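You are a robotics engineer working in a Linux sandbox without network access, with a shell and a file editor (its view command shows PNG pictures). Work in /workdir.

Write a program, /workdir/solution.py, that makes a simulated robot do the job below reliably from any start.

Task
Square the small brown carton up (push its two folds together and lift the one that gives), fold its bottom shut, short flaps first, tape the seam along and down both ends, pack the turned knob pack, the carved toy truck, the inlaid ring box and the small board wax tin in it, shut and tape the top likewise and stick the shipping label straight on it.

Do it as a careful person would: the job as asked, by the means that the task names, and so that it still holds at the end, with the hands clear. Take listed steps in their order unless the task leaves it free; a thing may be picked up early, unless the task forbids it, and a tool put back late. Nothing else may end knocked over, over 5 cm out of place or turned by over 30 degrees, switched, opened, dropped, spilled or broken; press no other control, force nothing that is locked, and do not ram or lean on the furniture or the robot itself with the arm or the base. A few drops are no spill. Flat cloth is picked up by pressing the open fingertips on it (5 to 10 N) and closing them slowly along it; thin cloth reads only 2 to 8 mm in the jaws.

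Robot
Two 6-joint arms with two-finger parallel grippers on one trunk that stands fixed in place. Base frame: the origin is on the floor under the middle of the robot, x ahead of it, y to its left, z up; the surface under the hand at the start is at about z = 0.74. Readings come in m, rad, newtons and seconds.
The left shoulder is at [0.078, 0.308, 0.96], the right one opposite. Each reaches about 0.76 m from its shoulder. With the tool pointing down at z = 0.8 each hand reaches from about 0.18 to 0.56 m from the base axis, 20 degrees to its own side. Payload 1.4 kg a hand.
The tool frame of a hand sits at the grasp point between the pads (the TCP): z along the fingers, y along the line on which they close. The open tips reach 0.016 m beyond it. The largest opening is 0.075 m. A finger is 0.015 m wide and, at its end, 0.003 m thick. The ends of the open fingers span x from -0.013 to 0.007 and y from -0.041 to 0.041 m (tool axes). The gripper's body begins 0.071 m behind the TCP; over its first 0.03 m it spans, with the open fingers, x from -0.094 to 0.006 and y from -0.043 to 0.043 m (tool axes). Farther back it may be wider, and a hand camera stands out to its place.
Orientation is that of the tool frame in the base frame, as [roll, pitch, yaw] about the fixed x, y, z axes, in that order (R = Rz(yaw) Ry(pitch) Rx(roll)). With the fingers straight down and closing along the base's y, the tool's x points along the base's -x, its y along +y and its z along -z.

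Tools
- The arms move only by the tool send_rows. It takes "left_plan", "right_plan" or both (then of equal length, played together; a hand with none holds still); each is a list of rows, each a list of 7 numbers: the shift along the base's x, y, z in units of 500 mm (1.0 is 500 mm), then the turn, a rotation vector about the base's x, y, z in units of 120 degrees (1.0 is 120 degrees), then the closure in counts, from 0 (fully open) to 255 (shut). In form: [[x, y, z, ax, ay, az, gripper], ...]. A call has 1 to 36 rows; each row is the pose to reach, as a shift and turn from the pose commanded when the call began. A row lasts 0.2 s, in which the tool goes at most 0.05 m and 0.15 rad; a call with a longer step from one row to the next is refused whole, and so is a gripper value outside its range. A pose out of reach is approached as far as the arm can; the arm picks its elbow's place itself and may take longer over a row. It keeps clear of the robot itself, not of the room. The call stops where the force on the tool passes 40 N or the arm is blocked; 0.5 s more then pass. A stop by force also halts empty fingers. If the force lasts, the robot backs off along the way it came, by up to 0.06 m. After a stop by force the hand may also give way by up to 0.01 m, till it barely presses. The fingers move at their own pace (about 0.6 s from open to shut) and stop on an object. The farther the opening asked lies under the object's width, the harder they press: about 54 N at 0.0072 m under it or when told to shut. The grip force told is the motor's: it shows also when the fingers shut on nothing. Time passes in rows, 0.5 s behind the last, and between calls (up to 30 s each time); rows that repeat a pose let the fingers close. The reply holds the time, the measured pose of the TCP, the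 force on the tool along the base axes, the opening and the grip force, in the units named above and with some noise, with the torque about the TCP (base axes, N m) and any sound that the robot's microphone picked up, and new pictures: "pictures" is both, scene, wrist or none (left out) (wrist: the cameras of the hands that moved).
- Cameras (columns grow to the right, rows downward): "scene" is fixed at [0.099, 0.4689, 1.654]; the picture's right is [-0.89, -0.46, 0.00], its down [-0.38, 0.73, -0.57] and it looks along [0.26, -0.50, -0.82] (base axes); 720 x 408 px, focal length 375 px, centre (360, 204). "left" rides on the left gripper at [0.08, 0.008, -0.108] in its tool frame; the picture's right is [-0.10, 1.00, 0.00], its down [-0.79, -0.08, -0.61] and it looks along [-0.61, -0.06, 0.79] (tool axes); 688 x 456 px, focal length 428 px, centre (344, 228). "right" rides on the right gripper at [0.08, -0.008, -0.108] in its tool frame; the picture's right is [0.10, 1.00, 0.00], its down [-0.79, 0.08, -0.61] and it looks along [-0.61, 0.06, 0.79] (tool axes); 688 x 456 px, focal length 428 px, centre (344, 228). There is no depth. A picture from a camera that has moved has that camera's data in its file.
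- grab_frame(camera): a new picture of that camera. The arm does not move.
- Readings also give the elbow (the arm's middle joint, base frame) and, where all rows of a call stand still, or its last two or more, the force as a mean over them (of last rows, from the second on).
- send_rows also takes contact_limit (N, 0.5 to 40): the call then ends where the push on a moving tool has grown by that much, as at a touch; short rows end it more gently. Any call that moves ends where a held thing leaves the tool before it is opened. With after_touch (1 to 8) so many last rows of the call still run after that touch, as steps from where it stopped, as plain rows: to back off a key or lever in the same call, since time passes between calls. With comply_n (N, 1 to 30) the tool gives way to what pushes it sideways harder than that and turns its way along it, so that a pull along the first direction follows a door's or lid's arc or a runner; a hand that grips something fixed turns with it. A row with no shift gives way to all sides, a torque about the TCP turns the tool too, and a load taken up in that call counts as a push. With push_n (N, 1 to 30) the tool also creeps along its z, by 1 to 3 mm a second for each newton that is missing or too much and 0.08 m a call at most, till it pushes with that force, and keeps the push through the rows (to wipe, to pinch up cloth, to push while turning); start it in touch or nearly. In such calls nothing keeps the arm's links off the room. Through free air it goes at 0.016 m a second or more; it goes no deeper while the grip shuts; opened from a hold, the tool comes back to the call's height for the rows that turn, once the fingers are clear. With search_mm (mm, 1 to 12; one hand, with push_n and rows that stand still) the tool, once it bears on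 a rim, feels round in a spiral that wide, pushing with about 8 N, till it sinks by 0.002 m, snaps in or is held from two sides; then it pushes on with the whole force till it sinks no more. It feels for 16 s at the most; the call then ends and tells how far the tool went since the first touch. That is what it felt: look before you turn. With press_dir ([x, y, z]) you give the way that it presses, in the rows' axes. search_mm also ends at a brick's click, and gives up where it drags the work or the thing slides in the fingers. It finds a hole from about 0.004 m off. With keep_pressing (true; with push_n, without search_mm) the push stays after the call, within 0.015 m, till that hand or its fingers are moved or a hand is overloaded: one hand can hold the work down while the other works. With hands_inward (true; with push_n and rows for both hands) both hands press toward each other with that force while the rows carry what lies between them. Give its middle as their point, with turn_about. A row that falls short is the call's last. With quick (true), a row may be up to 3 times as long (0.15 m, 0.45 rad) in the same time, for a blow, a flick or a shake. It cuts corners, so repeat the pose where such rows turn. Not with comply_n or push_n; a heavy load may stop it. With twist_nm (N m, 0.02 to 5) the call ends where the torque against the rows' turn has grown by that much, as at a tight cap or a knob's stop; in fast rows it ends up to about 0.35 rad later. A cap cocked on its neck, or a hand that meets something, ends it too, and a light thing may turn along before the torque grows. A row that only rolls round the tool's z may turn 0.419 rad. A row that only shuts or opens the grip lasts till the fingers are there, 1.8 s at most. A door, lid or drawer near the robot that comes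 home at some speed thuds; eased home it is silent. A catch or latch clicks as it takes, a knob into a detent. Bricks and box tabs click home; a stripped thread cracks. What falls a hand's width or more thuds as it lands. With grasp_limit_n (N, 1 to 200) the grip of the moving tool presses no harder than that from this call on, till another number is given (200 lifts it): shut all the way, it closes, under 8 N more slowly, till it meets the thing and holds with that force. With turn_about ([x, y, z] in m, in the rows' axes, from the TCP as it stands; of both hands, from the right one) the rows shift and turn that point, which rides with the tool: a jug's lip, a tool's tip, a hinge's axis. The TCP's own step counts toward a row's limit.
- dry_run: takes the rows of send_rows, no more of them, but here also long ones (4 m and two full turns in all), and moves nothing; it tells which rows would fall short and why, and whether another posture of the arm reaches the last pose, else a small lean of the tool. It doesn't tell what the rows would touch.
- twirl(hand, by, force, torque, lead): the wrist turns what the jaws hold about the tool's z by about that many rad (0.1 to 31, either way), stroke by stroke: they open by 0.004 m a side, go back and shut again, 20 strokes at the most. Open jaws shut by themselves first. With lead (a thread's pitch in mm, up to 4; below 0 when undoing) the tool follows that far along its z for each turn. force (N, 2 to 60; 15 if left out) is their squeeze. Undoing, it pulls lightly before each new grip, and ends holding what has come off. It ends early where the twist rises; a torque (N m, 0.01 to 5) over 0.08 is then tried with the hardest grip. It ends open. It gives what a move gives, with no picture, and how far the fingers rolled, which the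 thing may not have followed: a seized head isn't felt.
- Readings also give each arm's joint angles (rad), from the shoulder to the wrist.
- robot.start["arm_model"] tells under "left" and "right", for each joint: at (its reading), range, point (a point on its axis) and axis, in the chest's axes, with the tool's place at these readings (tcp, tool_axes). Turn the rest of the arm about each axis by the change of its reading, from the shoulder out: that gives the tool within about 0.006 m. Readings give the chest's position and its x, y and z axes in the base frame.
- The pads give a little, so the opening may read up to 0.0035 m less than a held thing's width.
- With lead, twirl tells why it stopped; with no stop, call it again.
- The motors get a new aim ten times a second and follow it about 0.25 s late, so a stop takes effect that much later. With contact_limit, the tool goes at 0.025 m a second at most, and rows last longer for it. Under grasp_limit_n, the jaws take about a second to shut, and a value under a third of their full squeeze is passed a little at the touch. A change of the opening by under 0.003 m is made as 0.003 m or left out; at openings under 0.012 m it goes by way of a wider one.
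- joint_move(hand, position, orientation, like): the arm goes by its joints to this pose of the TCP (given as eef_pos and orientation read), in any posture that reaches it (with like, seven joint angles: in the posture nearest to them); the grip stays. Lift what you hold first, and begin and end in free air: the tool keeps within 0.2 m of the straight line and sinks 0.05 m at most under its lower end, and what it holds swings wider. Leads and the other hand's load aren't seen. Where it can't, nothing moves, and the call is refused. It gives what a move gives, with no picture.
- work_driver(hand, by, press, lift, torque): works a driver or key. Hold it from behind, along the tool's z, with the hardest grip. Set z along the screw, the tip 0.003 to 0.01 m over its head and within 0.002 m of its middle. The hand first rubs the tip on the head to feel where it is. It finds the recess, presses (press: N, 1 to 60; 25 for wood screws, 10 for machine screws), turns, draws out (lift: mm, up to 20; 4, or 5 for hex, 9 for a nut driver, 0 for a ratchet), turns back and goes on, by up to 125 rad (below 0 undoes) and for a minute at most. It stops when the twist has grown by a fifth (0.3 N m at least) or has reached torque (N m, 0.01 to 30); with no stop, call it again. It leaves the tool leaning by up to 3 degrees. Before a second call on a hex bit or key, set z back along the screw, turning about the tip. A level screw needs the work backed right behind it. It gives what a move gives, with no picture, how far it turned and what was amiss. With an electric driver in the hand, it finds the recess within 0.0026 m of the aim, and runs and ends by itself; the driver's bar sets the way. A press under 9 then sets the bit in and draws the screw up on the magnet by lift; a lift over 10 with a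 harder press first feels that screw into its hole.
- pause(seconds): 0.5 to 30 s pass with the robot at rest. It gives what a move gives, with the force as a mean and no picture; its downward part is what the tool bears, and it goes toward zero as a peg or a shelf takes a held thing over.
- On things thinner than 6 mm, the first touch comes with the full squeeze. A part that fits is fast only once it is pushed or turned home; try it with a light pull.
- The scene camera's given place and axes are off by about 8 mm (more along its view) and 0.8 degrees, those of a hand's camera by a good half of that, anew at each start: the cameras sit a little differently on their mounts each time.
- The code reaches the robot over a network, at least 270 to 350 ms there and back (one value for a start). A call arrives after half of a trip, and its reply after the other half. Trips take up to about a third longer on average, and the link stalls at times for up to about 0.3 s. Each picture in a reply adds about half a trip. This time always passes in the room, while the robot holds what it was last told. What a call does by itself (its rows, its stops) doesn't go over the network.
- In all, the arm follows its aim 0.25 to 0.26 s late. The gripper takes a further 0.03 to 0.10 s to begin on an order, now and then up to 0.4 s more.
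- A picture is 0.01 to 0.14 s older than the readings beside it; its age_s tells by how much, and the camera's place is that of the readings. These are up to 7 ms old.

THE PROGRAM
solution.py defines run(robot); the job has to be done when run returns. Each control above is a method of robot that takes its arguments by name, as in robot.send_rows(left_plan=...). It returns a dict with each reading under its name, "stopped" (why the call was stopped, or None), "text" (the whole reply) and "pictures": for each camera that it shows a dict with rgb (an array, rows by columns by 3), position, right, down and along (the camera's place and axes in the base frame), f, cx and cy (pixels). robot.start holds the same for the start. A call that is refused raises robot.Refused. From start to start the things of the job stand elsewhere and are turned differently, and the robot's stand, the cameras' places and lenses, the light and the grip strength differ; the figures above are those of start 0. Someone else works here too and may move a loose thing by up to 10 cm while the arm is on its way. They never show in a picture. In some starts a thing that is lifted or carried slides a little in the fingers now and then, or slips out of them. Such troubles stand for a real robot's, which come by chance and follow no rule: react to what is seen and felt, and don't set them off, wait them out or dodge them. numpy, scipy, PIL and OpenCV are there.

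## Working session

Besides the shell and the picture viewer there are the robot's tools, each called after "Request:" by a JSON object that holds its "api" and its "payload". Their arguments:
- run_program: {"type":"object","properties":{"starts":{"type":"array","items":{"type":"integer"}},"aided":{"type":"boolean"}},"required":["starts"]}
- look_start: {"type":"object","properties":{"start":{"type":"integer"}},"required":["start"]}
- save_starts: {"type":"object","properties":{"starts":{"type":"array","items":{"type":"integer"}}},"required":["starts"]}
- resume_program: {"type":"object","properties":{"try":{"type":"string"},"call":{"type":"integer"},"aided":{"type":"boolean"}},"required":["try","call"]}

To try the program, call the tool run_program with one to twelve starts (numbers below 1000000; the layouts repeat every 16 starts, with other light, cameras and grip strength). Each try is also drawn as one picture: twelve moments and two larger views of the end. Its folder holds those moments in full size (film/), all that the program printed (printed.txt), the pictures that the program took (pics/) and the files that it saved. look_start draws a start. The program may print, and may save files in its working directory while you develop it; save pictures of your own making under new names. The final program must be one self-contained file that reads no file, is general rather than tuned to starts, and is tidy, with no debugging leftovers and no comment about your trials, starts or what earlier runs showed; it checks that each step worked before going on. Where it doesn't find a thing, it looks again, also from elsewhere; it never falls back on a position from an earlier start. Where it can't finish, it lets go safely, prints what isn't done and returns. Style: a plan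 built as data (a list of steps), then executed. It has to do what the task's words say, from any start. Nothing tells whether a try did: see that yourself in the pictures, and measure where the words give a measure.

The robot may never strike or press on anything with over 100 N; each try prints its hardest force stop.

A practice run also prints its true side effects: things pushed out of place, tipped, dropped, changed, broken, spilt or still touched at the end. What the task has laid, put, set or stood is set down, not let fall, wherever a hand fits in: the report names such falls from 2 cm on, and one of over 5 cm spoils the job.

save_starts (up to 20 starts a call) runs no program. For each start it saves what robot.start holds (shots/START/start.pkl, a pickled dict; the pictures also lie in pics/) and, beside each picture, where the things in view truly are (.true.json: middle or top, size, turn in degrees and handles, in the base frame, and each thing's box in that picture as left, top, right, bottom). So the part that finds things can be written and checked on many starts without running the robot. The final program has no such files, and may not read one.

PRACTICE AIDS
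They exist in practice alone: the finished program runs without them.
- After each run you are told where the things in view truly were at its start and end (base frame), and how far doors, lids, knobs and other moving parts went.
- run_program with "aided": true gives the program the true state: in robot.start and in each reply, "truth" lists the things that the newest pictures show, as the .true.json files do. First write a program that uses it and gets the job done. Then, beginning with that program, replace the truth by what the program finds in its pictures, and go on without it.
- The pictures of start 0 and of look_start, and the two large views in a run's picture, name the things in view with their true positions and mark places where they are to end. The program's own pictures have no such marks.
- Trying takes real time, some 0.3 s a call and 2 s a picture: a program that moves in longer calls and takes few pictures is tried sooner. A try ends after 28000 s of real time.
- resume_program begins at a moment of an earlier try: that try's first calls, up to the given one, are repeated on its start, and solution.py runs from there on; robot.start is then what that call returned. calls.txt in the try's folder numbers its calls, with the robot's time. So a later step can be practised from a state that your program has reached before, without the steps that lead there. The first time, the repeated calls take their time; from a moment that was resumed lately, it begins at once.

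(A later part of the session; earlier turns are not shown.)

Request:
{"api": "run_program", "payload": {"starts": [16,17,18,19,20,21,22,23], "aided": true}}

```text
start 16: the program ran to its end; ended at 2204 s after 936 calls; force stops 1, the hardest at 40 N; side effects: none; picture: runs/094_start16/film.png
truly, at the start (base frame, m): small brown carton middle [0.506, -0.221, 0.742], turned -89.0 degrees; turned knob pack middle [0.447, 0.208, 0.758], turned -175.0 degrees; small brown carton inside top [0.461, -0.222, 0.818], turned -89.0 degrees; carved toy truck middle [0.492, 0.017, 0.759], turned 97.0 degrees; inlaid ring box middle [0.363, -0.055, 0.759], turned -13.0 degrees; small board wax tin middle [0.323, 0.085, 0.755], turned -37.0 degrees; shipping label middle [0.594, 0.043, 0.815], turned -102.0 degrees; small brown carton left bottom flap middle [0.42, -0.188, 0.748], turned to 0.0 degrees (shut 90.0, open 0.0); small brown carton front bottom flap middle [0.417, -0.223, 0.742], turned to 0.0 degrees (shut 90.0, open 0.0); small brown carton left wall middle [0.505, -0.186, 0.748], turned to 2.0 degrees (shut 90.0, open 0.0); small brown carton back bottom flap middle [0.42, -0.373, 0.751], turned to 0.0 degrees (shut 90.0, open 0.0); small brown carton back wall middle [0.509, -0.371, 0.751], turned to 178.0 degrees (shut 90.0, open 0.0); small brown carton left top flap middle [0.59, -0.184, 0.748], turned to 0.0 degrees (shut 90.0, open 0.0); small brown carton front top flap middle [0.595, -0.219, 0.742], turned to 0.0 degrees (shut 90.0, open 0.0); small brown carton back top flap middle [0.598, -0.369, 0.751], turned to 0.0 degrees (shut 90.0, open 0.0); label feeder middle [0.619, 0.038, 0.777], turned -102.0 degrees
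truly, at the end (base frame, m): small brown carton middle [0.483, -0.004, 0.792], turned -41.0 degrees; turned knob pack middle [0.441, -0.023, 0.764], turned -40.0 degrees; inlaid ring box middle [0.502, -0.061, 0.766], turned -132.0 degrees; small board wax tin middle [0.46, -0.12, 0.762], turned -69.0 degrees; shipping label middle [0.433, -0.071, 0.899], turned -128.0 degrees; small brown carton left top flap middle [0.377, -0.014, 0.841], turned to 87.5 degrees (shut 90.0, open 0.0); small brown carton back top flap middle [0.403, -0.098, 0.866], turned to 53.3 degrees (shut 90.0, open 0.0); small brown carton front top flap middle [0.463, -0.027, 0.866], turned to 53.3 degrees (shut 90.0, open 0.0); small brown carton left wall middle [0.348, 0.01, 0.792], turned to 89.5 degrees (shut 90.0, open 0.0); small brown carton right top flap middle [0.488, -0.111, 0.841], turned to 87.5 degrees (shut 90.0, open 0.0); small brown carton back wall middle [0.383, -0.121, 0.792], turned to 90.5 degrees (shut 90.0, open 0.0); small brown carton right wall middle [0.517, -0.136, 0.792], turned to 89.5 degrees (shut 90.0, open 0.0); small brown carton right bottom flap middle [0.488, -0.111, 0.745], turned to 89.7 degrees (shut 90.0, open 0.0); label feeder middle [0.619, 0.038, 0.777], turned -102.0 degrees
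truly, parts that move: small brown carton left bottom flap turns from 90 (shut) to 0 (open) degrees: 0 at the start, 0 to 136.3 on the way, 89.7 at the end; small brown carton front bottom flap turns from 90 (shut) to 0 (open) degrees: 0 at the start, -2.4 to 90.4 on the way, 90 at the end; small brown carton left wall turns from 90 (shut) to 0 (open) degrees: 2 at the start, 2 to 135 on the way, 89.5 at the end; small brown carton back bottom flap turns from 90 (shut) to 0 (open) degrees: 0 at the start, -14.4 to 90.4 on the way, 90 at the end; small brown carton back wall turns from 90 (shut) to 0 (open) degrees: 178 at the start, 45 to 178 on the way, 90.5 at the end; small brown carton left top flap turns from 90 (shut) to 0 (open) degrees: 0 at the start, -1.5 to 145.2 on the way, 87.5 at the end; small brown carton front top flap turns from 90 (shut) to 0 (open) degrees: 0 at the start, -15.3 to 90.4 on the way, 53.3 at the end; small brown carton back top flap turns from 90 (shut) to 0 (open) degrees: 0 at the start, -0.9 to 90.4 on the way, 53.3 at the end
FAILED 18 press the label down #936: the label is not to be seen on the carton

start 17: the program ran to its end; ended at 2331 s after 979 calls; force stops 0; side effects: none; picture: runs/094_start17/film.png
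truly, at the start (base frame, m): small brown carton middle [0.367, -0.212, 0.742], turned -95.0 degrees; turned knob pack middle [0.403, 0.174, 0.758], turned 168.0 degrees; small brown carton inside top [0.322, -0.208, 0.818], turned -95.0 degrees; carved toy truck middle [0.285, 0.207, 0.759], turned 125.0 degrees; inlaid ring box middle [0.349, 0.029, 0.759], turned 31.0 degrees; small board wax tin middle [0.249, 0.034, 0.755], turned -74.0 degrees; shipping label middle [0.474, 0.021, 0.815], turned -66.0 degrees; small brown carton front bottom flap middle [0.278, -0.204, 0.742], turned to 0.0 degrees (shut 90.0, open 0.0); small brown carton left bottom flap middle [0.285, -0.169, 0.748], turned to 0.0 degrees (shut 90.0, open 0.0); small brown carton left wall middle [0.37, -0.177, 0.748], turned to 2.0 degrees (shut 90.0, open 0.0); small brown carton back bottom flap middle [0.264, -0.353, 0.751], turned to 0.0 degrees (shut 90.0, open 0.0); small brown carton back wall middle [0.352, -0.362, 0.751], turned to 178.0 degrees (shut 90.0, open 0.0); small brown carton left top flap middle [0.455, -0.186, 0.748], turned to 0.0 degrees (shut 90.0, open 0.0); small brown carton front top flap middle [0.455, -0.221, 0.742], turned to 0.0 degrees (shut 90.0, open 0.0); small brown carton right bottom flap middle [0.265, -0.389, 0.744], turned to -0.0 degrees (shut 90.0, open 0.0); small brown carton right wall middle [0.349, -0.397, 0.744], turned to 2.0 degrees (shut 90.0, open 0.0)
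truly, at the end (base frame, m): small brown carton middle [0.475, -0.101, 0.792], turned -48.0 degrees; shipping label middle [0.419, -0.157, 0.845], turned -137.0 degrees; small brown carton left top flap middle [0.37, -0.099, 0.839], turned to 90.0 degrees (shut 90.0, open 0.0); small brown carton left wall middle [0.343, -0.072, 0.792], turned to 88.7 degrees (shut 90.0, open 0.0); small brown carton back top flap middle [0.391, -0.182, 0.843], turned to 90.1 degrees (shut 90.0, open 0.0); small brown carton front top flap middle [0.446, -0.127, 0.843], turned to 90.3 degrees (shut 90.0, open 0.0); small brown carton back wall middle [0.363, -0.207, 0.792], turned to 91.3 degrees (shut 90.0, open 0.0); small brown carton right top flap middle [0.468, -0.209, 0.839], turned to 90.0 degrees (shut 90.0, open 0.0); label feeder middle [0.498, 0.031, 0.777], turned -65.0 degrees; small brown carton right wall middle [0.494, -0.237, 0.792], turned to 88.7 degrees (shut 90.0, open 0.0)
truly, parts that move: small brown carton front bottom flap turns from 90 (shut) to 0 (open) degrees: 0 at the start, -1.9 to 90.4 on the way, 90 at the end; small brown carton left bottom flap turns from 90 (shut) to 0 (open) degrees: 0 at the start, 0 to 139.8 on the way, 89.7 at the end; small brown carton left wall turns from 90 (shut) to 0 (open) degrees: 2 at the start, 2 to 135 on the way, 88.7 at the end; small brown carton back bottom flap turns from 90 (shut) to 0 (open) degrees: 0 at the start, -12.4 to 90.3 on the way, 90 at the end; small brown carton back wall turns from 90 (shut) to 0 (open) degrees: 178 at the start, 45 to 178 on the way, 91.3 at the end; small brown carton left top flap turns from 90 (shut) to 0 (open) degrees: 0 at the start, -0.9 to 143.5 on the way, 90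 at the end; small brown carton front top flap turns from 90 (shut) to 0 (open) degrees: 0 at the start, -18.6 to 90.3 on the way, 90.3 at the end; small brown carton right bottom flap turns from 90 (shut) to 0 (open) degrees: -0 at the start, -0 to 148.7 on the way, 89.7 at the end
FAILED 18 press the label down #979: the label is not to be seen on the carton

start 18: the program ran to its end; ended at 2109 s after 901 calls; force stops 0; side effects: none; picture: runs/094_start18/film.png
truly, at the start (base frame, m): turned knob pack middle [0.403, 0.207, 0.758], turned 122.0 degrees; small brown carton inside top [0.483, -0.236, 0.818], turned -116.0 degrees; carved toy truck middle [0.49, 0.038, 0.759], turned -88.0 degrees; inlaid ring box middle [0.458, -0.061, 0.759], turned 90.0 degrees; small board wax tin middle [0.343, -0.04, 0.755], turned 71.0 degrees; shipping label middle [0.638, 0.081, 0.815], turned -111.0 degrees; small brown carton front bottom flap middle [0.443, -0.217, 0.742], turned to 0.0 degrees (shut 90.0, open 0.0); small brown carton left bottom flap middle [0.462, -0.187, 0.748], turned to 0.0 degrees (shut 90.0, open 0.0); small brown carton back bottom flap middle [0.378, -0.352, 0.751], turned to 0.0 degrees (shut 90.0, open 0.0); small brown carton right bottom flap middle [0.366, -0.385, 0.744], turned to -0.0 degrees (shut 90.0, open 0.0); small brown carton left wall middle [0.538, -0.224, 0.748], turned to 2.0 degrees (shut 90.0, open 0.0); small brown carton back wall middle [0.458, -0.39, 0.751], turned to 178.0 degrees (shut 90.0, open 0.0); small brown carton left top flap middle [0.615, -0.26, 0.748], turned to 0.0 degrees (shut 90.0, open 0.0); small brown carton front top flap middle [0.603, -0.294, 0.742], turned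 to 0.0 degrees (shut 90.0, open 0.0); small brown carton back top flap middle [0.538, -0.429, 0.751], turned to 0.0 degrees (shut 90.0, open 0.0)
truly, at the end (base frame, m): small brown carton middle [0.471, -0.039, 0.792], turned -47.0 degrees; shipping label middle [0.418, -0.098, 0.846], turned -137.0 degrees; small brown carton left top flap middle [0.366, -0.038, 0.839], turned to 90.0 degrees (shut 90.0, open 0.0); small brown carton right top flap middle [0.466, -0.146, 0.839], turned to 90.0 degrees (shut 90.0, open 0.0); small brown carton back top flap middle [0.388, -0.119, 0.843], turned to 90.2 degrees (shut 90.0, open 0.0); small brown carton front top flap middle [0.444, -0.065, 0.843], turned to 90.3 degrees (shut 90.0, open 0.0); small brown carton right wall middle [0.492, -0.174, 0.792], turned to 89.5 degrees (shut 90.0, open 0.0); small brown carton left wall middle [0.339, -0.011, 0.792], turned to 89.5 degrees (shut 90.0, open 0.0); small brown carton back wall middle [0.36, -0.145, 0.792], turned to 90.5 degrees (shut 90.0, open 0.0); red tape gun middle [0.38, -0.563, 0.769], turned 31.0 degrees; carton leaflet middle [0.82, -0.25, 0.873], turned -94.0 degrees; label feeder middle [0.662, 0.072, 0.777], turned -111.0 degrees
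truly, parts that move: small brown carton front bottom flap turns from 90 (shut) to 0 (open) degrees: 0 at the start, -1.9 to 90.4 on the way, 90 at the end; small brown carton left bottom flap turns from 90 (shut) to 0 (open) degrees: 0 at the start, 0 to 141.9 on the way, 89.7 at the end; small brown carton back bottom flap turns from 90 (shut) to 0 (open) degrees: 0 at the start, -10.9 to 90.4 on the way, 90 at the end; small brown carton right bottom flap turns from 90 (shut) to 0 (open) degrees: -0 at the start, -0 to 146.3 on the way, 89.7 at the end; small brown carton left wall turns from 90 (shut) to 0 (open) degrees: 2 at the start, 2 to 135 on the way, 89.5 at the end; small brown carton back wall turns from 90 (shut) to 0 (open) degrees: 178 at the start, 45 to 178 on the way, 90.5 at the end; small brown carton left top flap turns from 90 (shut) to 0 (open) degrees: 0 at the start, -0.3 to 138.5 on the way, 90 at the end; small brown carton front top flap turns from 90 (shut) to 0 (open) degrees: 0 at the start, -14.3 to 90.4 on the way, 90.3 at the end
FAILED 18 press the label down #901: the label is not to be seen on the carton

start 19: the program ran to its end; ended at 391 s after 153 calls; force stops 0; side effects: none; picture: runs/094_start19/film.png
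truly, at the start (base frame, m): turned knob pack middle [0.52, 0.119, 0.758], turned -159.0 degrees; small brown carton inside top [0.262, -0.26, 0.818], turned -66.0 degrees; carved toy truck middle [0.278, -0.017, 0.759], turned 30.0 degrees; inlaid ring box middle [0.394, 0.002, 0.759], turned -19.0 degrees; small board wax tin middle [0.284, 0.165, 0.755], turned -17.0 degrees; shipping label middle [0.488, -0.011, 0.815], turned -88.0 degrees; small brown carton left wall middle [0.288, -0.209, 0.748], turned to 2.0 degrees (shut 90.0, open 0.0); small brown carton left bottom flap middle [0.21, -0.244, 0.748], turned to 0.0 degrees (shut 90.0, open 0.0); small brown carton left top flap middle [0.365, -0.174, 0.748], turned to 0.0 degrees (shut 90.0, open 0.0); small brown carton front bottom flap middle [0.221, -0.278, 0.742], turned to 0.0 degrees (shut 90.0, open 0.0); small brown carton front top flap middle [0.383, -0.205, 0.742], turned to 0.0 degrees (shut 90.0, open 0.0); small brown carton back wall middle [0.364, -0.378, 0.751], turned to 178.0 degrees (shut 90.0, open 0.0); small brown carton back bottom flap middle [0.283, -0.414, 0.751], turned to 0.0 degrees (shut 90.0, open 0.0); small brown carton back top flap middle [0.445, -0.341, 0.751], turned to 0.0 degrees (shut 90.0, open 0.0); label feeder middle [0.514, -0.01, 0.777], turned -88.0 degrees; carton leaflet middle [0.665, -0.323, 0.873], turned -87.0 degrees
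truly, at the end (base frame, m): turned knob pack middle [0.52, 0.119, 0.758], turned -159.0 degrees; small brown carton inside top [0.349, -0.272, 0.818], turned -93.0 degrees; carved toy truck middle [0.269, 0.039, 0.759], turned 30.0 degrees; inlaid ring box middle [0.391, 0.062, 0.759], turned -19.0 degrees; small board wax tin middle [0.284, 0.165, 0.755], turned -17.0 degrees; shipping label middle [0.488, -0.011, 0.815], turned -88.0 degrees; small brown carton left bottom flap middle [0.311, -0.235, 0.748], turned to 0.0 degrees (shut 90.0, open 0.0); small brown carton left wall middle [0.395, -0.24, 0.748], turned to 2.0 degrees (shut 90.0, open 0.0); small brown carton front bottom flap middle [0.305, -0.27, 0.742], turned to 0.1 degrees (shut 90.0, open 0.0); small brown carton left top flap middle [0.48, -0.245, 0.748], turned to 0.0 degrees (shut 90.0, open 0.0); small brown carton front top flap middle [0.482, -0.281, 0.742], turned to 0.0 degrees (shut 90.0, open 0.0); small brown carton back bottom flap middle [0.296, -0.419, 0.751], turned to 0.0 degrees (shut 90.0, open 0.0); small brown carton back wall middle [0.384, -0.425, 0.751], turned to 178.0 degrees (shut 90.0, open 0.0); small brown carton back top flap middle [0.473, -0.43, 0.751], turned to 0.0 degrees (shut 90.0, open 0.0); label feeder middle [0.514, -0.01, 0.777], turned -88.0 degrees; carton leaflet middle [0.665, -0.323, 0.873], turned -87.0 degrees
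truly, parts that move: small brown carton left wall turns from 90 (shut) to 0 (open) degrees: 2 at the start, 2 to 2 on the way, 2 at the end; small brown carton left bottom flap turns from 90 (shut) to 0 (open) degrees: 0 at the start, 0 to 0 on the way, 0 at the end; small brown carton left top flap turns from 90 (shut) to 0 (open) degrees: 0 at the start, 0 to 0 on the way, 0 at the end; small brown carton front bottom flap turns from 90 (shut) to 0 (open) degrees: 0 at the start, 0 to 0.1 on the way, 0.1 at the end; small brown carton front top flap turns from 90 (shut) to 0 (open) degrees: 0 at the start, 0 to 0 on the way, 0 at the end; small brown carton back wall turns from 90 (shut) to 0 (open) degrees: 178 at the start, 178 to 178 on the way, 178 at the end; small brown carton back bottom flap turns from 90 (shut) to 0 (open) degrees: 0 at the start, 0 to 0 on the way, 0 at the end; small brown carton back top flap turns from 90 (shut) to 0 (open) degrees: 0 at the start, 0 to 0 on the way, 0 at the end
FAILED 2 square the carton up #153: the left hand was stopped on its way

start 20: the program ran to its end; ended at 2206 s after 905 calls; force stops 0; side effects: none; picture: runs/094_start20/film.png
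truly, at the start (base frame, m): turned knob pack middle [0.507, 0.102, 0.758], turned 6.0 degrees; small brown carton inside top [0.513, -0.194, 0.818], turned -120.0 degrees; carved toy truck middle [0.375, 0.083, 0.759], turned -32.0 degrees; inlaid ring box middle [0.643, 0.096, 0.759], turned 84.0 degrees; small board wax tin middle [0.384, -0.074, 0.755], turned 106.0 degrees; shipping label middle [0.706, -0.079, 0.815], turned -91.0 degrees; small brown carton back bottom flap middle [0.399, -0.301, 0.751], turned to 0.0 degrees (shut 90.0, open 0.0); small brown carton front bottom flap middle [0.475, -0.172, 0.742], turned to 0.0 degrees (shut 90.0, open 0.0); small brown carton left bottom flap middle [0.496, -0.143, 0.748], turned to 0.0 degrees (shut 90.0, open 0.0); small brown carton back wall middle [0.475, -0.346, 0.751], turned to 178.0 degrees (shut 90.0, open 0.0); small brown carton left wall middle [0.569, -0.186, 0.748], turned to 2.0 degrees (shut 90.0, open 0.0); small brown carton back top flap middle [0.552, -0.391, 0.751], turned to 0.0 degrees (shut 90.0, open 0.0); small brown carton front top flap middle [0.628, -0.261, 0.742], turned to 0.0 degrees (shut 90.0, open 0.0); small brown carton left top flap middle [0.642, -0.229, 0.748], turned to 0.0 degrees (shut 90.0, open 0.0); label feeder middle [0.732, -0.079, 0.777], turned -91.0 degrees
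truly, at the end (base frame, m): small brown carton middle [0.523, -0.02, 0.793], turned -38.0 degrees; turned knob pack middle [0.465, -0.077, 0.764], turned -37.0 degrees; carved toy truck middle [0.432, -0.112, 0.764], turned -38.0 degrees; small board wax tin middle [0.495, -0.152, 0.762], turned 24.0 degrees; shipping label middle [0.483, -0.078, 0.876], turned -127.0 degrees; small brown carton front top flap middle [0.504, -0.044, 0.866], turned to 53.0 degrees (shut 90.0, open 0.0); small brown carton back top flap middle [0.43, -0.14, 0.881], turned to 3.1 degrees (shut 90.0, open 0.0); small brown carton left top flap middle [0.418, -0.035, 0.841], turned to 87.6 degrees (shut 90.0, open 0.0); small brown carton left wall middle [0.388, -0.012, 0.793], turned to 89.3 degrees (shut 90.0, open 0.0); small brown carton right top flap middle [0.534, -0.127, 0.841], turned to 86.7 degrees (shut 90.0, open 0.0); small brown carton back wall middle [0.429, -0.142, 0.792], turned to 90.7 degrees (shut 90.0, open 0.0); small brown carton back bottom flap middle [0.453, -0.112, 0.742], turned to 89.9 degrees (shut 90.0, open 0.0); small brown carton right wall middle [0.564, -0.15, 0.793], turned to 89.3 degrees (shut 90.0, open 0.0); small brown carton right bottom flap middle [0.534, -0.127, 0.746], turned to 89.7 degrees (shut 90.0, open 0.0); label feeder middle [0.733, -0.08, 0.777], turned -91.0 degrees
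truly, parts that move: small brown carton back bottom flap turns from 90 (shut) to 0 (open) degrees: 0 at the start, -10.1 to 90.4 on the way, 89.9 at the end; small brown carton front bottom flap turns from 90 (shut) to 0 (open) degrees: 0 at the start, -3.4 to 90.4 on the way, 89.9 at the end; small brown carton left bottom flap turns from 90 (shut) to 0 (open) degrees: 0 at the start, 0 to 138.5 on the way, 89.7 at the end; small brown carton back wall turns from 90 (shut) to 0 (open) degrees: 178 at the start, 45 to 178 on the way, 90.7 at the end; small brown carton left wall turns from 90 (shut) to 0 (open) degrees: 2 at the start, 2 to 135 on the way, 89.3 at the end; small brown carton back top flap turns from 90 (shut) to 0 (open) degrees: 0 at the start, -1 to 19.2 on the way, 3.1 at the end; small brown carton front top flap turns from 90 (shut) to 0 (open) degrees: 0 at the start, -14.1 to 90.5 on the way, 53 at the end; small brown carton left top flap turns from 90 (shut) to 0 (open) degrees: 0 at the start, -0.2 to 140.5 on the way, 87.6 at the end
FAILED 18 press the label down #905: the label is not to be seen on the carton

start 21: the program ran to its end; ended at 592 s after 248 calls; force stops 0; side effects: none; picture: runs/094_start21/film.png
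truly, at the start (base frame, m): small brown carton middle [0.365, -0.21, 0.742], turned -100.0 degrees; turned knob pack middle [0.393, 0.264, 0.758], turned 19.0 degrees; small brown carton inside top [0.321, -0.202, 0.818], turned -100.0 degrees; carved toy truck middle [0.366, 0.133, 0.759], turned -175.0 degrees; inlaid ring box middle [0.39, -0.049, 0.759], turned 95.0 degrees; small board wax tin middle [0.306, 0.038, 0.755], turned 174.0 degrees; shipping label middle [0.52, 0.082, 0.815], turned -101.0 degrees; small brown carton left bottom flap middle [0.287, -0.161, 0.748], turned to 0.0 degrees (shut 90.0, open 0.0); small brown carton front bottom flap middle [0.277, -0.195, 0.742], turned to 0.0 degrees (shut 90.0, open 0.0); small brown carton left wall middle [0.371, -0.176, 0.748], turned to 2.0 degrees (shut 90.0, open 0.0); small brown carton left top flap middle [0.455, -0.191, 0.748], turned to 0.0 degrees (shut 90.0, open 0.0); small brown carton back bottom flap middle [0.251, -0.342, 0.751], turned to 0.0 degrees (shut 90.0, open 0.0); small brown carton front top flap middle [0.452, -0.226, 0.742], turned to 0.0 degrees (shut 90.0, open 0.0); small brown carton back wall middle [0.338, -0.358, 0.751], turned to 178.0 degrees (shut 90.0, open 0.0); small brown carton back top flap middle [0.426, -0.374, 0.751], turned to 0.0 degrees (shut 90.0, open 0.0); label feeder middle [0.545, 0.077, 0.777], turned -101.0 degrees
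truly, at the end (base frame, m): small brown carton middle [0.286, -0.12, 0.866], turned -38.0 degrees; turned knob pack middle [0.393, 0.264, 0.758], turned 19.0 degrees; small brown carton inside top [0.333, -0.059, 0.911], turned -38.0 degrees; carved toy truck middle [0.366, 0.133, 0.759], turned -175.0 degrees; inlaid ring box middle [0.457, 0.198, 0.759], turned 93.0 degrees; small board wax tin middle [0.258, 0.079, 0.755], turned 173.0 degrees; shipping label middle [0.52, 0.082, 0.815], turned -101.0 degrees; small brown carton front bottom flap middle [0.286, -0.12, 0.955], turned to -0.1 degrees (shut 90.0, open 0.0); small brown carton left bottom flap middle [0.25, 0.005, 0.951], turned to -1.0 degrees (shut 90.0, open 0.0); small brown carton right bottom flap middle [0.427, -0.133, 0.951], turned to 1.4 degrees (shut 90.0, open 0.0); small brown carton back bottom flap middle [0.393, -0.008, 0.955], turned to -2.0 degrees (shut 90.0, open 0.0); small brown carton left wall middle [0.251, 0.004, 0.866], turned to 83.6 degrees (shut 90.0, open 0.0); small brown carton right wall middle [0.427, -0.133, 0.866], turned to 83.6 degrees (shut 90.0, open 0.0); small brown carton back wall middle [0.392, -0.009, 0.866], turned to 96.4 degrees (shut 90.0, open 0.0); small brown carton front top flap middle [0.286, -0.119, 0.778], turned to 1.3 degrees (shut 90.0, open 0.0); small brown carton right top flap middle [0.427, -0.133, 0.782], turned to -0.0 degrees (shut 90.0, open 0.0)
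truly, parts that move: small brown carton left bottom flap turns from 90 (shut) to 0 (open) degrees: 0 at the start, -1 to 0.9 on the way, -1 at the end; small brown carton front bottom flap turns from 90 (shut) to 0 (open) degrees: 0 at the start, -0.1 to 3.2 on the way, -0.1 at the end; small brown carton left wall turns from 90 (shut) to 0 (open) degrees: 2 at the start, 2 to 135 on the way, 83.6 at the end; small brown carton left top flap turns from 90 (shut) to 0 (open) degrees: 0 at the start, 0 to 16 on the way, 5.2 at the end; small brown carton back bottom flap turns from 90 (shut) to 0 (open) degrees: 0 at the start, -16.1 to 0 on the way, -2 at the end; small brown carton front top flap turns from 90 (shut) to 0 (open) degrees: 0 at the start, 0 to 1.4 on the way, 1.3 at the end; small brown carton back wall turns from 90 (shut) to 0 (open) degrees: 178 at the start, 45 to 178 on the way, 96.4 at the end; small brown carton back top flap turns from 90 (shut) to 0 (open) degrees: 0 at the start, -10.4 to 0 on the way, -0.4 at the end
FAILED 4 fold the short bottom flaps #248: the right arm cannot reach [ 0.459 -0.144  1.003]

start 22: the program ran to its end; ended at 2034 s after 851 calls; force stops 0; side effects: gp knobs broken; picture: runs/094_start22/film.png
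truly, at the start (base frame, m): turned knob pack middle [0.58, 0.222, 0.758], turned -155.0 degrees; small brown carton inside top [0.393, -0.169, 0.818], turned -28.0 degrees; carved toy truck middle [0.362, 0.194, 0.759], turned -80.0 degrees; inlaid ring box middle [0.465, 0.209, 0.759], turned 36.0 degrees; small board wax tin middle [0.345, 0.081, 0.755], turned -18.0 degrees; shipping label middle [0.529, 0.071, 0.815], turned -108.0 degrees; small brown carton left bottom flap middle [0.343, -0.188, 0.748], turned to 0.0 degrees (shut 90.0, open 0.0); small brown carton front bottom flap middle [0.373, -0.208, 0.742], turned to 0.0 degrees (shut 90.0, open 0.0); small brown carton left wall middle [0.383, -0.113, 0.748], turned to 2.0 degrees (shut 90.0, open 0.0); small brown carton left top flap middle [0.422, -0.037, 0.748], turned to 0.0 degrees (shut 90.0, open 0.0); small brown carton front top flap middle [0.455, -0.05, 0.742], turned to 0.0 degrees (shut 90.0, open 0.0); small brown carton back bottom flap middle [0.506, -0.277, 0.751], turned to 0.0 degrees (shut 90.0, open 0.0); small brown carton back wall middle [0.547, -0.198, 0.751], turned to 178.0 degrees (shut 90.0, open 0.0); small brown carton back top flap middle [0.588, -0.119, 0.751], turned to 0.0 degrees (shut 90.0, open 0.0); label feeder middle [0.554, 0.063, 0.777], turned -108.0 degrees; red tape gun middle [0.483, -0.541, 0.769], turned 7.0 degrees
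truly, at the end (base frame, m): small brown carton middle [0.497, -0.089, 0.792], turned -49.0 degrees; turned knob pack middle [0.463, -0.104, 0.764], turned -50.0 degrees; carved toy truck middle [0.416, -0.146, 0.764], turned 129.0 degrees; small board wax tin middle [0.46, -0.206, 0.762], turned -37.0 degrees; shipping label middle [0.529, 0.071, 0.815], turned -108.0 degrees; small brown carton back top flap middle [0.388, -0.185, 0.88], turned to 12.9 degrees (shut 90.0, open 0.0); small brown carton left top flap middle [0.391, -0.084, 0.841], turned to 87.4 degrees (shut 90.0, open 0.0); small brown carton left wall middle [0.365, -0.056, 0.792], turned to 89.7 degrees (shut 90.0, open 0.0); small brown carton back wall middle [0.381, -0.191, 0.792], turned to 90.3 degrees (shut 90.0, open 0.0); small brown carton front top flap middle [0.474, -0.109, 0.866], turned to 53.0 degrees (shut 90.0, open 0.0); small brown carton right top flap middle [0.487, -0.195, 0.841], turned to 87.0 degrees (shut 90.0, open 0.0); small brown carton back bottom flap middle [0.41, -0.166, 0.742], turned to 90.0 degrees (shut 90.0, open 0.0); small brown carton right wall middle [0.513, -0.224, 0.792], turned to 89.7 degrees (shut 90.0, open 0.0); small brown carton right bottom flap middle [0.487, -0.195, 0.745], turned to 89.7 degrees (shut 90.0, open 0.0); label feeder middle [0.554, 0.063, 0.777], turned -108.0 degrees; red tape gun middle [0.41, -0.55, 0.769], turned 50.0 degrees
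truly, parts that move: small brown carton left bottom flap turns from 90 (shut) to 0 (open) degrees: 0 at the start, 0 to 138.5 on the way, 89.7 at the end; small brown carton front bottom flap turns from 90 (shut) to 0 (open) degrees: 0 at the start, -3.9 to 90.3 on the way, 90 at the end; small brown carton left wall turns from 90 (shut) to 0 (open) degrees: 2 at the start, 2 to 135 on the way, 89.7 at the end; small brown carton left top flap turns from 90 (shut) to 0 (open) degrees: 0 at the start, -1.1 to 143.9 on the way, 87.4 at the end; small brown carton front top flap turns from 90 (shut) to 0 (open) degrees: 0 at the start, -15.7 to 90.4 on the way, 53 at the end; small brown carton back bottom flap turns from 90 (shut) to 0 (open) degrees: 0 at the start, -9.5 to 90.3 on the way, 90 at the end; small brown carton back wall turns from 90 (shut) to 0 (open) degrees: 178 at the start, 45 to 178 on the way, 90.3 at the end; small brown carton back top flap turns from 90 (shut) to 0 (open) degrees: 0 at the start, -0.5 to 30.9 on the way, 12.9 at the end
FAILED 15 tape the top #851: the tape does not lie as it should

start 23: the program ran to its end; ended at 2261 s after 975 calls; force stops 0; side effects: none; picture: runs/094_start23/film.png
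truly, at the start (base frame, m): small brown carton middle [0.423, -0.136, 0.742], turned -75.0 degrees; turned knob pack middle [0.542, 0.285, 0.758], turned -17.0 degrees; small brown carton inside top [0.38, -0.148, 0.818], turned -75.0 degrees; carved toy truck middle [0.421, 0.213, 0.759], turned -109.0 degrees; inlaid ring box middle [0.457, 0.074, 0.759], turned -75.0 degrees; small board wax tin middle [0.356, 0.052, 0.755], turned -132.0 degrees; shipping label middle [0.64, 0.112, 0.815], turned -67.0 degrees; small brown carton left bottom flap middle [0.332, -0.125, 0.748], turned to 0.0 degrees (shut 90.0, open 0.0); small brown carton front bottom flap middle [0.338, -0.16, 0.742], turned to 0.0 degrees (shut 90.0, open 0.0); small brown carton left wall middle [0.414, -0.102, 0.748], turned to 2.0 degrees (shut 90.0, open 0.0); small brown carton left top flap middle [0.496, -0.08, 0.748], turned to 0.0 degrees (shut 90.0, open 0.0); small brown carton back bottom flap middle [0.377, -0.304, 0.751], turned to 0.0 degrees (shut 90.0, open 0.0); small brown carton front top flap middle [0.509, -0.112, 0.742], turned to 0.0 degrees (shut 90.0, open 0.0); small brown carton back wall middle [0.463, -0.28, 0.751], turned to 178.0 degrees (shut 90.0, open 0.0); small brown carton back top flap middle [0.549, -0.257, 0.751], turned to 0.0 degrees (shut 90.0, open 0.0); label feeder middle [0.664, 0.123, 0.777], turned -67.0 degrees
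truly, at the end (base frame, m): small brown carton middle [0.493, -0.011, 0.792], turned -33.0 degrees; turned knob pack middle [0.458, -0.037, 0.764], turned -32.0 degrees; small brown carton inside top [0.452, -0.075, 0.748], turned -33.0 degrees; carved toy truck middle [0.431, -0.087, 0.764], turned 150.0 degrees; inlaid ring box middle [0.521, -0.065, 0.766], turned -122.0 degrees; small board wax tin middle [0.493, -0.129, 0.77], turned -129.0 degrees; shipping label middle [0.64, 0.112, 0.815], turned -67.0 degrees; small brown carton back top flap middle [0.412, -0.141, 0.881], turned to -0.8 degrees (shut 90.0, open 0.0); small brown carton left top flap middle [0.391, -0.035, 0.841], turned to 87.7 degrees (shut 90.0, open 0.0); small brown carton front top flap middle [0.477, -0.036, 0.866], turned to 52.8 degrees (shut 90.0, open 0.0); small brown carton right top flap middle [0.514, -0.116, 0.841], turned to 86.6 degrees (shut 90.0, open 0.0); small brown carton back wall middle [0.412, -0.141, 0.792], turned to 90.8 degrees (shut 90.0, open 0.0); small brown carton left wall middle [0.358, -0.015, 0.792], turned to 89.2 degrees (shut 90.0, open 0.0); small brown carton right wall middle [0.547, -0.136, 0.792], turned to 89.2 degrees (shut 90.0, open 0.0); small brown carton left bottom flap middle [0.391, -0.035, 0.745], turned to 89.7 degrees (shut 90.0, open 0.0); small brown carton back bottom flap middle [0.432, -0.109, 0.742], turned to 90.0 degrees (shut 90.0, open 0.0)
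truly, parts that move: small brown carton left bottom flap turns from 90 (shut) to 0 (open) degrees: 0 at the start, 0 to 140.2 on the way, 89.7 at the end; small brown carton front bottom flap turns from 90 (shut) to 0 (open) degrees: 0 at the start, -2.7 to 90.4 on the way, 90 at the end; small brown carton left wall turns from 90 (shut) to 0 (open) degrees: 2 at the start, 2 to 135 on the way, 89.2 at the end; small brown carton left top flap turns from 90 (shut) to 0 (open) degrees: 0 at the start, -0.1 to 141 on the way, 87.7 at the end; small brown carton back bottom flap turns from 90 (shut) to 0 (open) degrees: 0 at the start, -11.5 to 90.4 on the way, 90 at the end; small brown carton front top flap turns from 90 (shut) to 0 (open) degrees: 0 at the start, -12.9 to 90.4 on the way, 52.8 at the end; small brown carton back wall turns from 90 (shut) to 0 (open) degrees: 178 at the start, 45 to 178 on the way, 90.8 at the end; small brown carton back top flap turns from 90 (shut) to 0 (open) degrees: 0 at the start, -0.9 to 14.5 on the way, -0.8 at the end
FAILED 15 tape the top #975: the tape does not lie as it should
```

```bash
cd /workdir; for s in 16 17 18 19 20 21 22 23; do echo "== $s"; grep -hE "TROUBLE|NOTE|tape \[|hang|gap |label [\[l]|thud|crack" runs/094_start$s/log.txt | cut -c1-170 | uniq -f1 | head -22; tail -2 runs/094_start$s/log.txt | grep -o "real.*"; done
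```

```text
== 16
  #130 NOTE stopped in row 7 (left hand): the force on the tool passed its limit at 40 N (the readings []
  #163 NOTE stopped in row 4 (left hand): the arm was blocked (arm near the robot's body); the command []
  #164 NOTE None ["left hand out of reach, approached as far as the arm can: row 1 (row 1: the arm would meet the robot's body; short by 0."]
  TROUBLE #284 fold_pair: a flap does not stay folded
  tape [0.52 0.59 0.64 0.67 0.71 0.23 0.24 nan nan] bb=90 fb=90 ft=2 lb=91 lW=90 rb=91 c[365 -149 866]-42/90
  TROUBLE #717 fold_pair: a flap does not stay folded
  tape [0.29 0.18 3.28 0.24 0.21 0.30 0.11 0.16 0.12] bt=49 ft=53 lt=88 lW=90 rt=87 c[479 -15 792]-40/90
  label [597 51 -101] 0.71
  gap 0.20
  hang [-0.1 4.3 4.1 1.9 -12.8] 0.41 1.0
  TROUBLE #889 press_label: the label is not to be seen on the carton
  TROUBLE #906 press_label: the label is not to be seen on the carton
  TROUBLE #924 press_label: the label is not to be seen on the carton
== 17
  TROUBLE #276 fold_pair: a flap does not stay folded
  #290 NOTE None ['right hand out of reach, approached as far as the arm can: row 22 (row 22: joint 4 at its end (1 is at the shoulder); sh']
  tape [0.65 0.70 0.70 0.72 0.75 0.06 0.12 nan nan] bb=90 fb=90 lb=90 lW=88 rb=90 c[361 -214 866]-45/90
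  TROUBLE #426 tape: the tape does not lie as it should
  tape [0.69 0.73 0.74 0.72 0.75 0.26 0.18 nan nan] bb=90 bt=2 fb=90 lb=90 lW=88 rb=90 c[362 -210 866]-45/90
  #882 NOTE stopped in row 33 (right hand): the held thing left the tool; the commanded pose is now th []
  tape [0.64 0.65 0.65 0.70 0.72 0.17 0.22 0.11 0.14] bt=90 ft=90 lt=90 lW=89 rt=90 c[475 -102 792]-48/90
  label [459 22 -65] 0.95
  gap 0.20
  hang [1.6 2.6 6.7 -0.4 -1.3] 0.60 1.0
  TROUBLE #933 press_label: the label is not to be seen on the carton
  TROUBLE #950 press_label: the label is not to be seen on the carton
  TROUBLE #967 press_label: the label is not to be seen on the carton
== 18
  TROUBLE #294 fold_pair: a flap does not stay folded
  TROUBLE #294 let_go: the right arm cannot reach [ 0.29  -0.102  1.135]
  tape [0.59 0.63 0.63 0.67 0.67 0.59 0.40 nan nan] bb=90 fb=90 lb=90 lW=89 rb=91 c[359 -145 866]-41/90
  #441 NOTE None ['left hand out of reach, approached as far as the arm can: row 3 (row 3: the arm would meet the other arm; short by 0.006']
  #442 NOTE None ['left hand out of reach, approached as far as the arm can: row 1 (row 1: the arm would meet the other arm; short by 0.01 ']
  TROUBLE #443 lay_down: the left hand was stopped on its way
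  #444 NOTE stopped in row 2 (left hand): the arm was blocked (arm near the other arm); the commanded  []
  tape [0.55 0.54 0.58 0.60 0.74 0.57 0.30 0.36 0.33] bt=90 ft=90 lt=90 lW=90 rt=90 c[472 -40 792]-47/90
  label [641 94 -110] 0.85
  gap 0.20
  hang [9.0 3.1 4.3 -0.4 -0.7] 0.53 0.0
  TROUBLE #854 press_label: the label is not to be seen on the carton
  TROUBLE #871 press_label: the label is not to be seen on the carton
  TROUBLE #889 press_label: the label is not to be seen on the carton
== 19
  #107 NOTE None ["left hand out of reach, approached as far as the arm can: row 16 (row 16: the arm would meet the robot's body; short by "]
  #108 NOTE None ["left hand out of reach, approached as far as the arm can: row 2 (row 2: the arm would meet the robot's body; short by 0."]
  #109 NOTE None ["left hand out of reach, approached as far as the arm can: row 1 (row 1: the arm would meet the robot's body; short by 0."]
  TROUBLE #109 square: the left hand was stopped on its way
  #110 NOTE None ["left hand out of reach, approached as far as the arm can: row 1 (row 1: the arm would meet the robot's body; short by 0."]
  #123 NOTE None ["left hand out of reach, approached as far as the arm can: row 4 (row 4: the arm would meet the robot's body; short by 0."]
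  #124 NOTE None ["left hand out of reach, approached as far as the arm can: row 2 (row 2: the arm would meet the robot's body; short by 0."]
  #125 NOTE None ["left hand out of reach, approached as far as the arm can: row 1 (row 1: the arm would meet the robot's body; short by 0."]
  TROUBLE #125 square: the left hand was stopped on its way
  #126 NOTE None ["left hand out of reach, approached as far as the arm can: row 1 (row 1: the arm would meet the robot's body; short by 0."]
  #139 NOTE None ["left hand out of reach, approached as far as the arm can: row 10 (row 10: the arm would meet the robot's body; short by "]
  #140 NOTE None ["left hand out of reach, approached as far as the arm can: row 1 (row 1: the arm would meet the robot's body; short by 0."]
  TROUBLE #141 square: the left hand was stopped on its way
== 20
  tape [0.67 0.67 0.67 0.67 0.67 0.81 0.79 nan nan] bb=90 fb=90 lb=90 lW=89 rb=91 c[369 -144 866]-41/90
  tape [0.21 0.50 0.59 0.41 0.43 0.09 0.07 0.16 0.02] bt=6 ft=53 lt=88 lW=89 rt=87 c[532 -28 792]-43/90
  TROUBLE #731 tape: the tape does not lie as it should
  #792 heard: thud
  tape [0.38 0.24 0.76 0.30 0.32 0.13 0.21 nan nan] bt=4 ft=52 lt=88 lW=89 rt=87 c[518 -16 793]-33/90
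  label [710 -77 -90] 0.00
  gap 0.20
  hang [0.2 -3.2 0.4 4.2 -9.0] 0.43 1.0
  hang [-1.2 -2.2 0.6 0.2 -10.8] 0.60 -4.0
  TROUBLE #846 press_label: the label is not to be seen on the carton
  TROUBLE #864 press_label: the label is not to be seen on the carton
  TROUBLE #882 press_label: the label is not to be seen on the carton
== 21
  #158 NOTE None ['left hand out of reach, approached as far as the arm can: row 2 (row 2: the arm would meet the other arm; short by 0.011']
  #159 NOTE None ['left hand out of reach, approached as far as the arm can: row 1 (row 1: the arm would meet the other arm; short by 0.033']
  #160 NOTE None ['left hand out of reach, approached as far as the arm can: row 1 (row 1: the arm would meet the other arm; short by 0.029']
  TROUBLE #210 fold_pair: a flap does not stay folded
  TROUBLE #222 fold_pair: the right arm cannot reach [ 0.461 -0.142  1.003]
  TROUBLE #235 fold_pair: the right arm cannot reach [ 0.459 -0.144  1.003]
== 22
  tape [0.69 0.67 0.71 0.71 0.74 0.75 0.54 nan nan] bb=90 fb=90 lb=90 lW=90 rb=90 c[357 -183 866]-39/90
  #449 heard: crack
  tape [0.97 0.14 0.78 0.22 0.18 0.18 0.12 0.11 0.02] bt=12 ft=53 lt=87 lW=90 rt=87 c[503 -45 792]-42/90
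  TROUBLE #694 tape: the tape does not lie as it should
  tape [0.43 0.43 1.77 0.34 0.32 0.11 0.14 0.03 0.02] bt=9 ft=53 lt=87 lW=90 rt=87 c[503 -87 792]-52/90
  TROUBLE #770 tape: the tape does not lie as it should
  tape [0.53 0.45 0.66 0.27 0.28 0.12 0.11 0.03 0.01] bt=27 ft=53 lt=87 lW=90 rt=87 c[499 -92 800]-49/90
  TROUBLE #839 tape: the tape does not lie as it should
== 23
  TROUBLE #292 fold_pair: a flap does not stay folded
  tape [0.45 0.56 0.60 0.63 0.66 0.57 0.45 nan nan] bb=90 fb=90 lb=91 lW=90 rb=92 c[372 -142 866]-40/90
  tape [0.42 0.53 1.63 0.42 0.04 0.11 0.06 nan nan] ft=53 lt=88 lW=89 rt=86 c[505 -6 792]-38/90
  TROUBLE #816 tape: the tape does not lie as it should
  tape [0.36 0.06 1.04 0.11 0.11 0.10 0.08 nan nan] ft=53 lt=88 lW=89 rt=87 c[499 -8 792]-35/90
  TROUBLE #883 tape: the tape does not lie as it should
  tape [0.15 0.04 0.60 0.03 0.03 0.09 0.07 nan nan] ft=53 lt=88 lW=89 rt=87 c[493 -11 792]-33/90
  TROUBLE #963 tape: the tape does not lie as it should
```

```bash
cd /workdir && for s in 16 17 18 20 22 23; do echo "== $s"; grep -A2 "LongFolding" runs/094_start$s/log.txt | grep -v "^--" | grep -v "^[0-9]" | sed -E 's/\] \[[-0-9. ]+\] \[/|/g; s/ (8[4-9]|9[0-9]) (8[4-9]|9[0-9]);/;/g; s/  +/ /g' | cut -c1-330; done; grep -E "^[0-9]+ " runs/094_start18/log.txt | cut -c1-70 | tr '\n' ';'
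```

```text
== 16
 LongFolding -2 52 35 23 -73 38 0 -45 | 0.0
 [-3 -4|0 2] 82 91; [14 13|5 1] 14 15 82 91; [25 25|5 4] 24 25 83 91; [46 45|1 6] 40 47; [62 66|1 2] 58 64; [77 90|-1 -0] 75 91; [90 91|2 -3]; see #361 [422 -90 -42] 0.82 n5 sk90 [55 84 54 84] err[2 6 0]1
 LongFolding -0 52 35 15 -77 38 -0 -46 | 0.0
 [-5 -6|2 0] 87 81; [15 13|-1 2] 14 14 87 81; [21 22|7 13] 18 21 87 81; [20 30|8 12] 20 24 87 82; [22 41|9 27] 22 26 87 83; [53 61|-7 21] 43 54; [73 92|-7 13] 73; [90 93|1 6] 88; see #799 [429 -64 -38] 0.82 n5 sk90 [53 84 54 84] err[-2 8 2]1
== 17
 LongFolding -4 52 32 29 -80 39 -0 -43 | 0.4
 [-4 -6|-1 4] 84; [16 13|3 1] 14 14 84; [37 30|2 3] 33 29 85; [58 49|-1 2] 53 46 87; [72 68|-1 -2] 69 65 88; [83 88|-1 -4] 81; see #346 [403 -162 -46] 0.72 n4 sk88 [52 84 47 84] err[-11 -11 0]0
 LongFolding -1 52 35 20 -81 38 -1 -48 | 0.0
 [-7 -5|10 -3] 86 81; [18 10|-3 0] 8 16 86 81; [28 19|-1 1] 12 28 86 82; [28 27|1 13] 13 30 86 82; [32 35|2 21] 15 35 87 83; [61 51|-3 17] 29 62; [85 74|-3 10] 55 84; [92 95|-1 6]; see #823 [405 -156 -48] 0.80 n5 sk90 [55 84 56 84] err[-10 -10 2]0
== 18
 LongFolding -1 52 35 23 -73 38 0 -45 | 0.0
 [-5 -5|3 4]; [15 12|4 4] 13 12; [35 26|3 6] 31 25; [54 45|1 4] 49 42; [69 66|-0 0] 66 63; [89 90|0 -3] 89; see #360 [423 -82 -41] 0.89 n5 sk89 [51 84 52 84] err[5 11 0]1
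 LongFolding -1 52 35 19 -73 38 0 -45 | 0.0
 [-6 -5|7 1] 84 81; [17 12|-2 4] 12 14 83 81; [26 21|7 11] 17 23 84 82; [26 28|8 13] 18 25 84 82; [28 37|9 27] 20 27 84 83; [61 60|-4 28] 40 59; [85 92|-0 17] 88 84; see #767 [427 -87 -47] 0.80 n5 sk90 [54 84 50 84] err[3 10 2]1
== 20
 LongFolding -2 52 35 25 -71 38 0 -44 | 1.6
 [-4 -5|2 4] 83; [14 11|5 3] 14 14 83; [31 26|5 2] 29 28 84; [54 44|1 3] 49 46 87; [68 65|-1 1] 67 66 88; [83 87|-0 -1] 84; see #275 [421 -83 -43] 0.80 n5 sk88 [52 84 51 84] err[-4 3 0]0
 LongFolding -1 52 35 18 -72 38 0 -45 | 1.0
 [-4 -6|7 0] 84 81; [15 11|-3 3] 12 15 84 81; [23 19|2 8] 15 24 85 82; [23 28|3 15] 17 27 85 82; [27 35|4 31] 19 30 86 83; [72 72|-31 22] 59; [87 99|-12 3] 79; see #673 [467 -58 -43] 0.66 n5 sk90 [51 84 46 84] err[-1 -1 2]-0
== 22
 LongFolding -1 52 35 22 -80 38 -0 -47 | 0.0
 [-4 -5|1 2] 84; [15 12|0 1] 15 15 84; [36 30|-1 1] 34 30 85; [56 47|-3 -0] 53 45 87; [71 62|-3 -3] 70 59 88; [81 78|-4 -4] 80 75 89; [82 82|-4 -4] 82 80 89; see #274 [403 -135 -41] 0.87 n5 sk90 [47 84 47 84] err[-1 -7 0]-1
 LongFolding -1 52 35 17 -81 38 -1 -50 | 0.0
 [-6 -5|1 1] 86 81; [15 14|1 1] 14 16 86 81; [20 18|7 16] 18 20 86 81; [21 23|11 21] 19 22 86 82; [23 27|11 25] 21 24 86 82; [27 30|11 35] 23 27 86 83; [68 52|-14 25] 31 69; [88 91|-25 10] 13 77; see #619 [448 -103 -46] 0.82 n5 sk90 [52 84 46 84] err[3 -9 2]-2
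== 23
 LongFolding -1 52 35 21 -74 38 0 -45 | 0.0
 [-5 -5|6 2] 84; [14 14|6 1] 14 14 84; [36 32|5 4] 34 32 85; [56 51|2 4] 51 50 87; [78 72|-1 1] 76 72 89; [90 90|-0 -2]; see #356 [420 -86 -41] 0.94 n5 sk89 [52 84 53 84] err[-2 -3 0]-1
 LongFolding -0 52 35 17 -76 38 0 -45 | 0.0
 [-5 -6|10 2] 85 79; [17 11|1 2] 12 14 85 79; [14 22|4 5] 13 17 85 79; [17 27|4 27] 14 18 85 80; [19 28|4 27] 14 19 85 80; [22 34|5 38] 12 24 85 81; [26 40|6 40] 14 26 85 82; [72 90|-33 27] 58; [86 100|-16 2] 76; see #751 [462 -61 -45] 0.74 n5 sk90 [50 84 45 84] err[0 -5 2]-1
0 look the table over #37 cpu9 real101 ;1 choose where to work #37 cpu23 real160 ;2 square the carton up #133 cpu17 real458 ;3 stand it bottom up #150 cpu4 real514 ;4 fold the short bottom flaps #337 cpu15 real911 ;5 fold the long bottom flaps #360 cpu4 real984 ;6 tape the bottom #439 cpu7 real1249 ;7 lay it on its side #510 cpu26 real1464 ;8 stand it on its bottom #527 cpu2 real1524 ;9 pack the knob pack #596 cpu11 real1726 ;10 pack the toy truck #646 cpu12 real1881 ;11 pack the ring box #679 cpu8 real2000 ;12 pack the wax tin #712 cpu11 real2097 ;13 fold the short top flaps #744 cpu6 real2176 ;14 fold the long top flaps #767 cpu4 real2238 ;15 tape the top #823 cpu8 real2420 ;16 make way to the label #823 cpu3 real2423 ;17 stick the label on #849 cpu4 real2512 ;
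```

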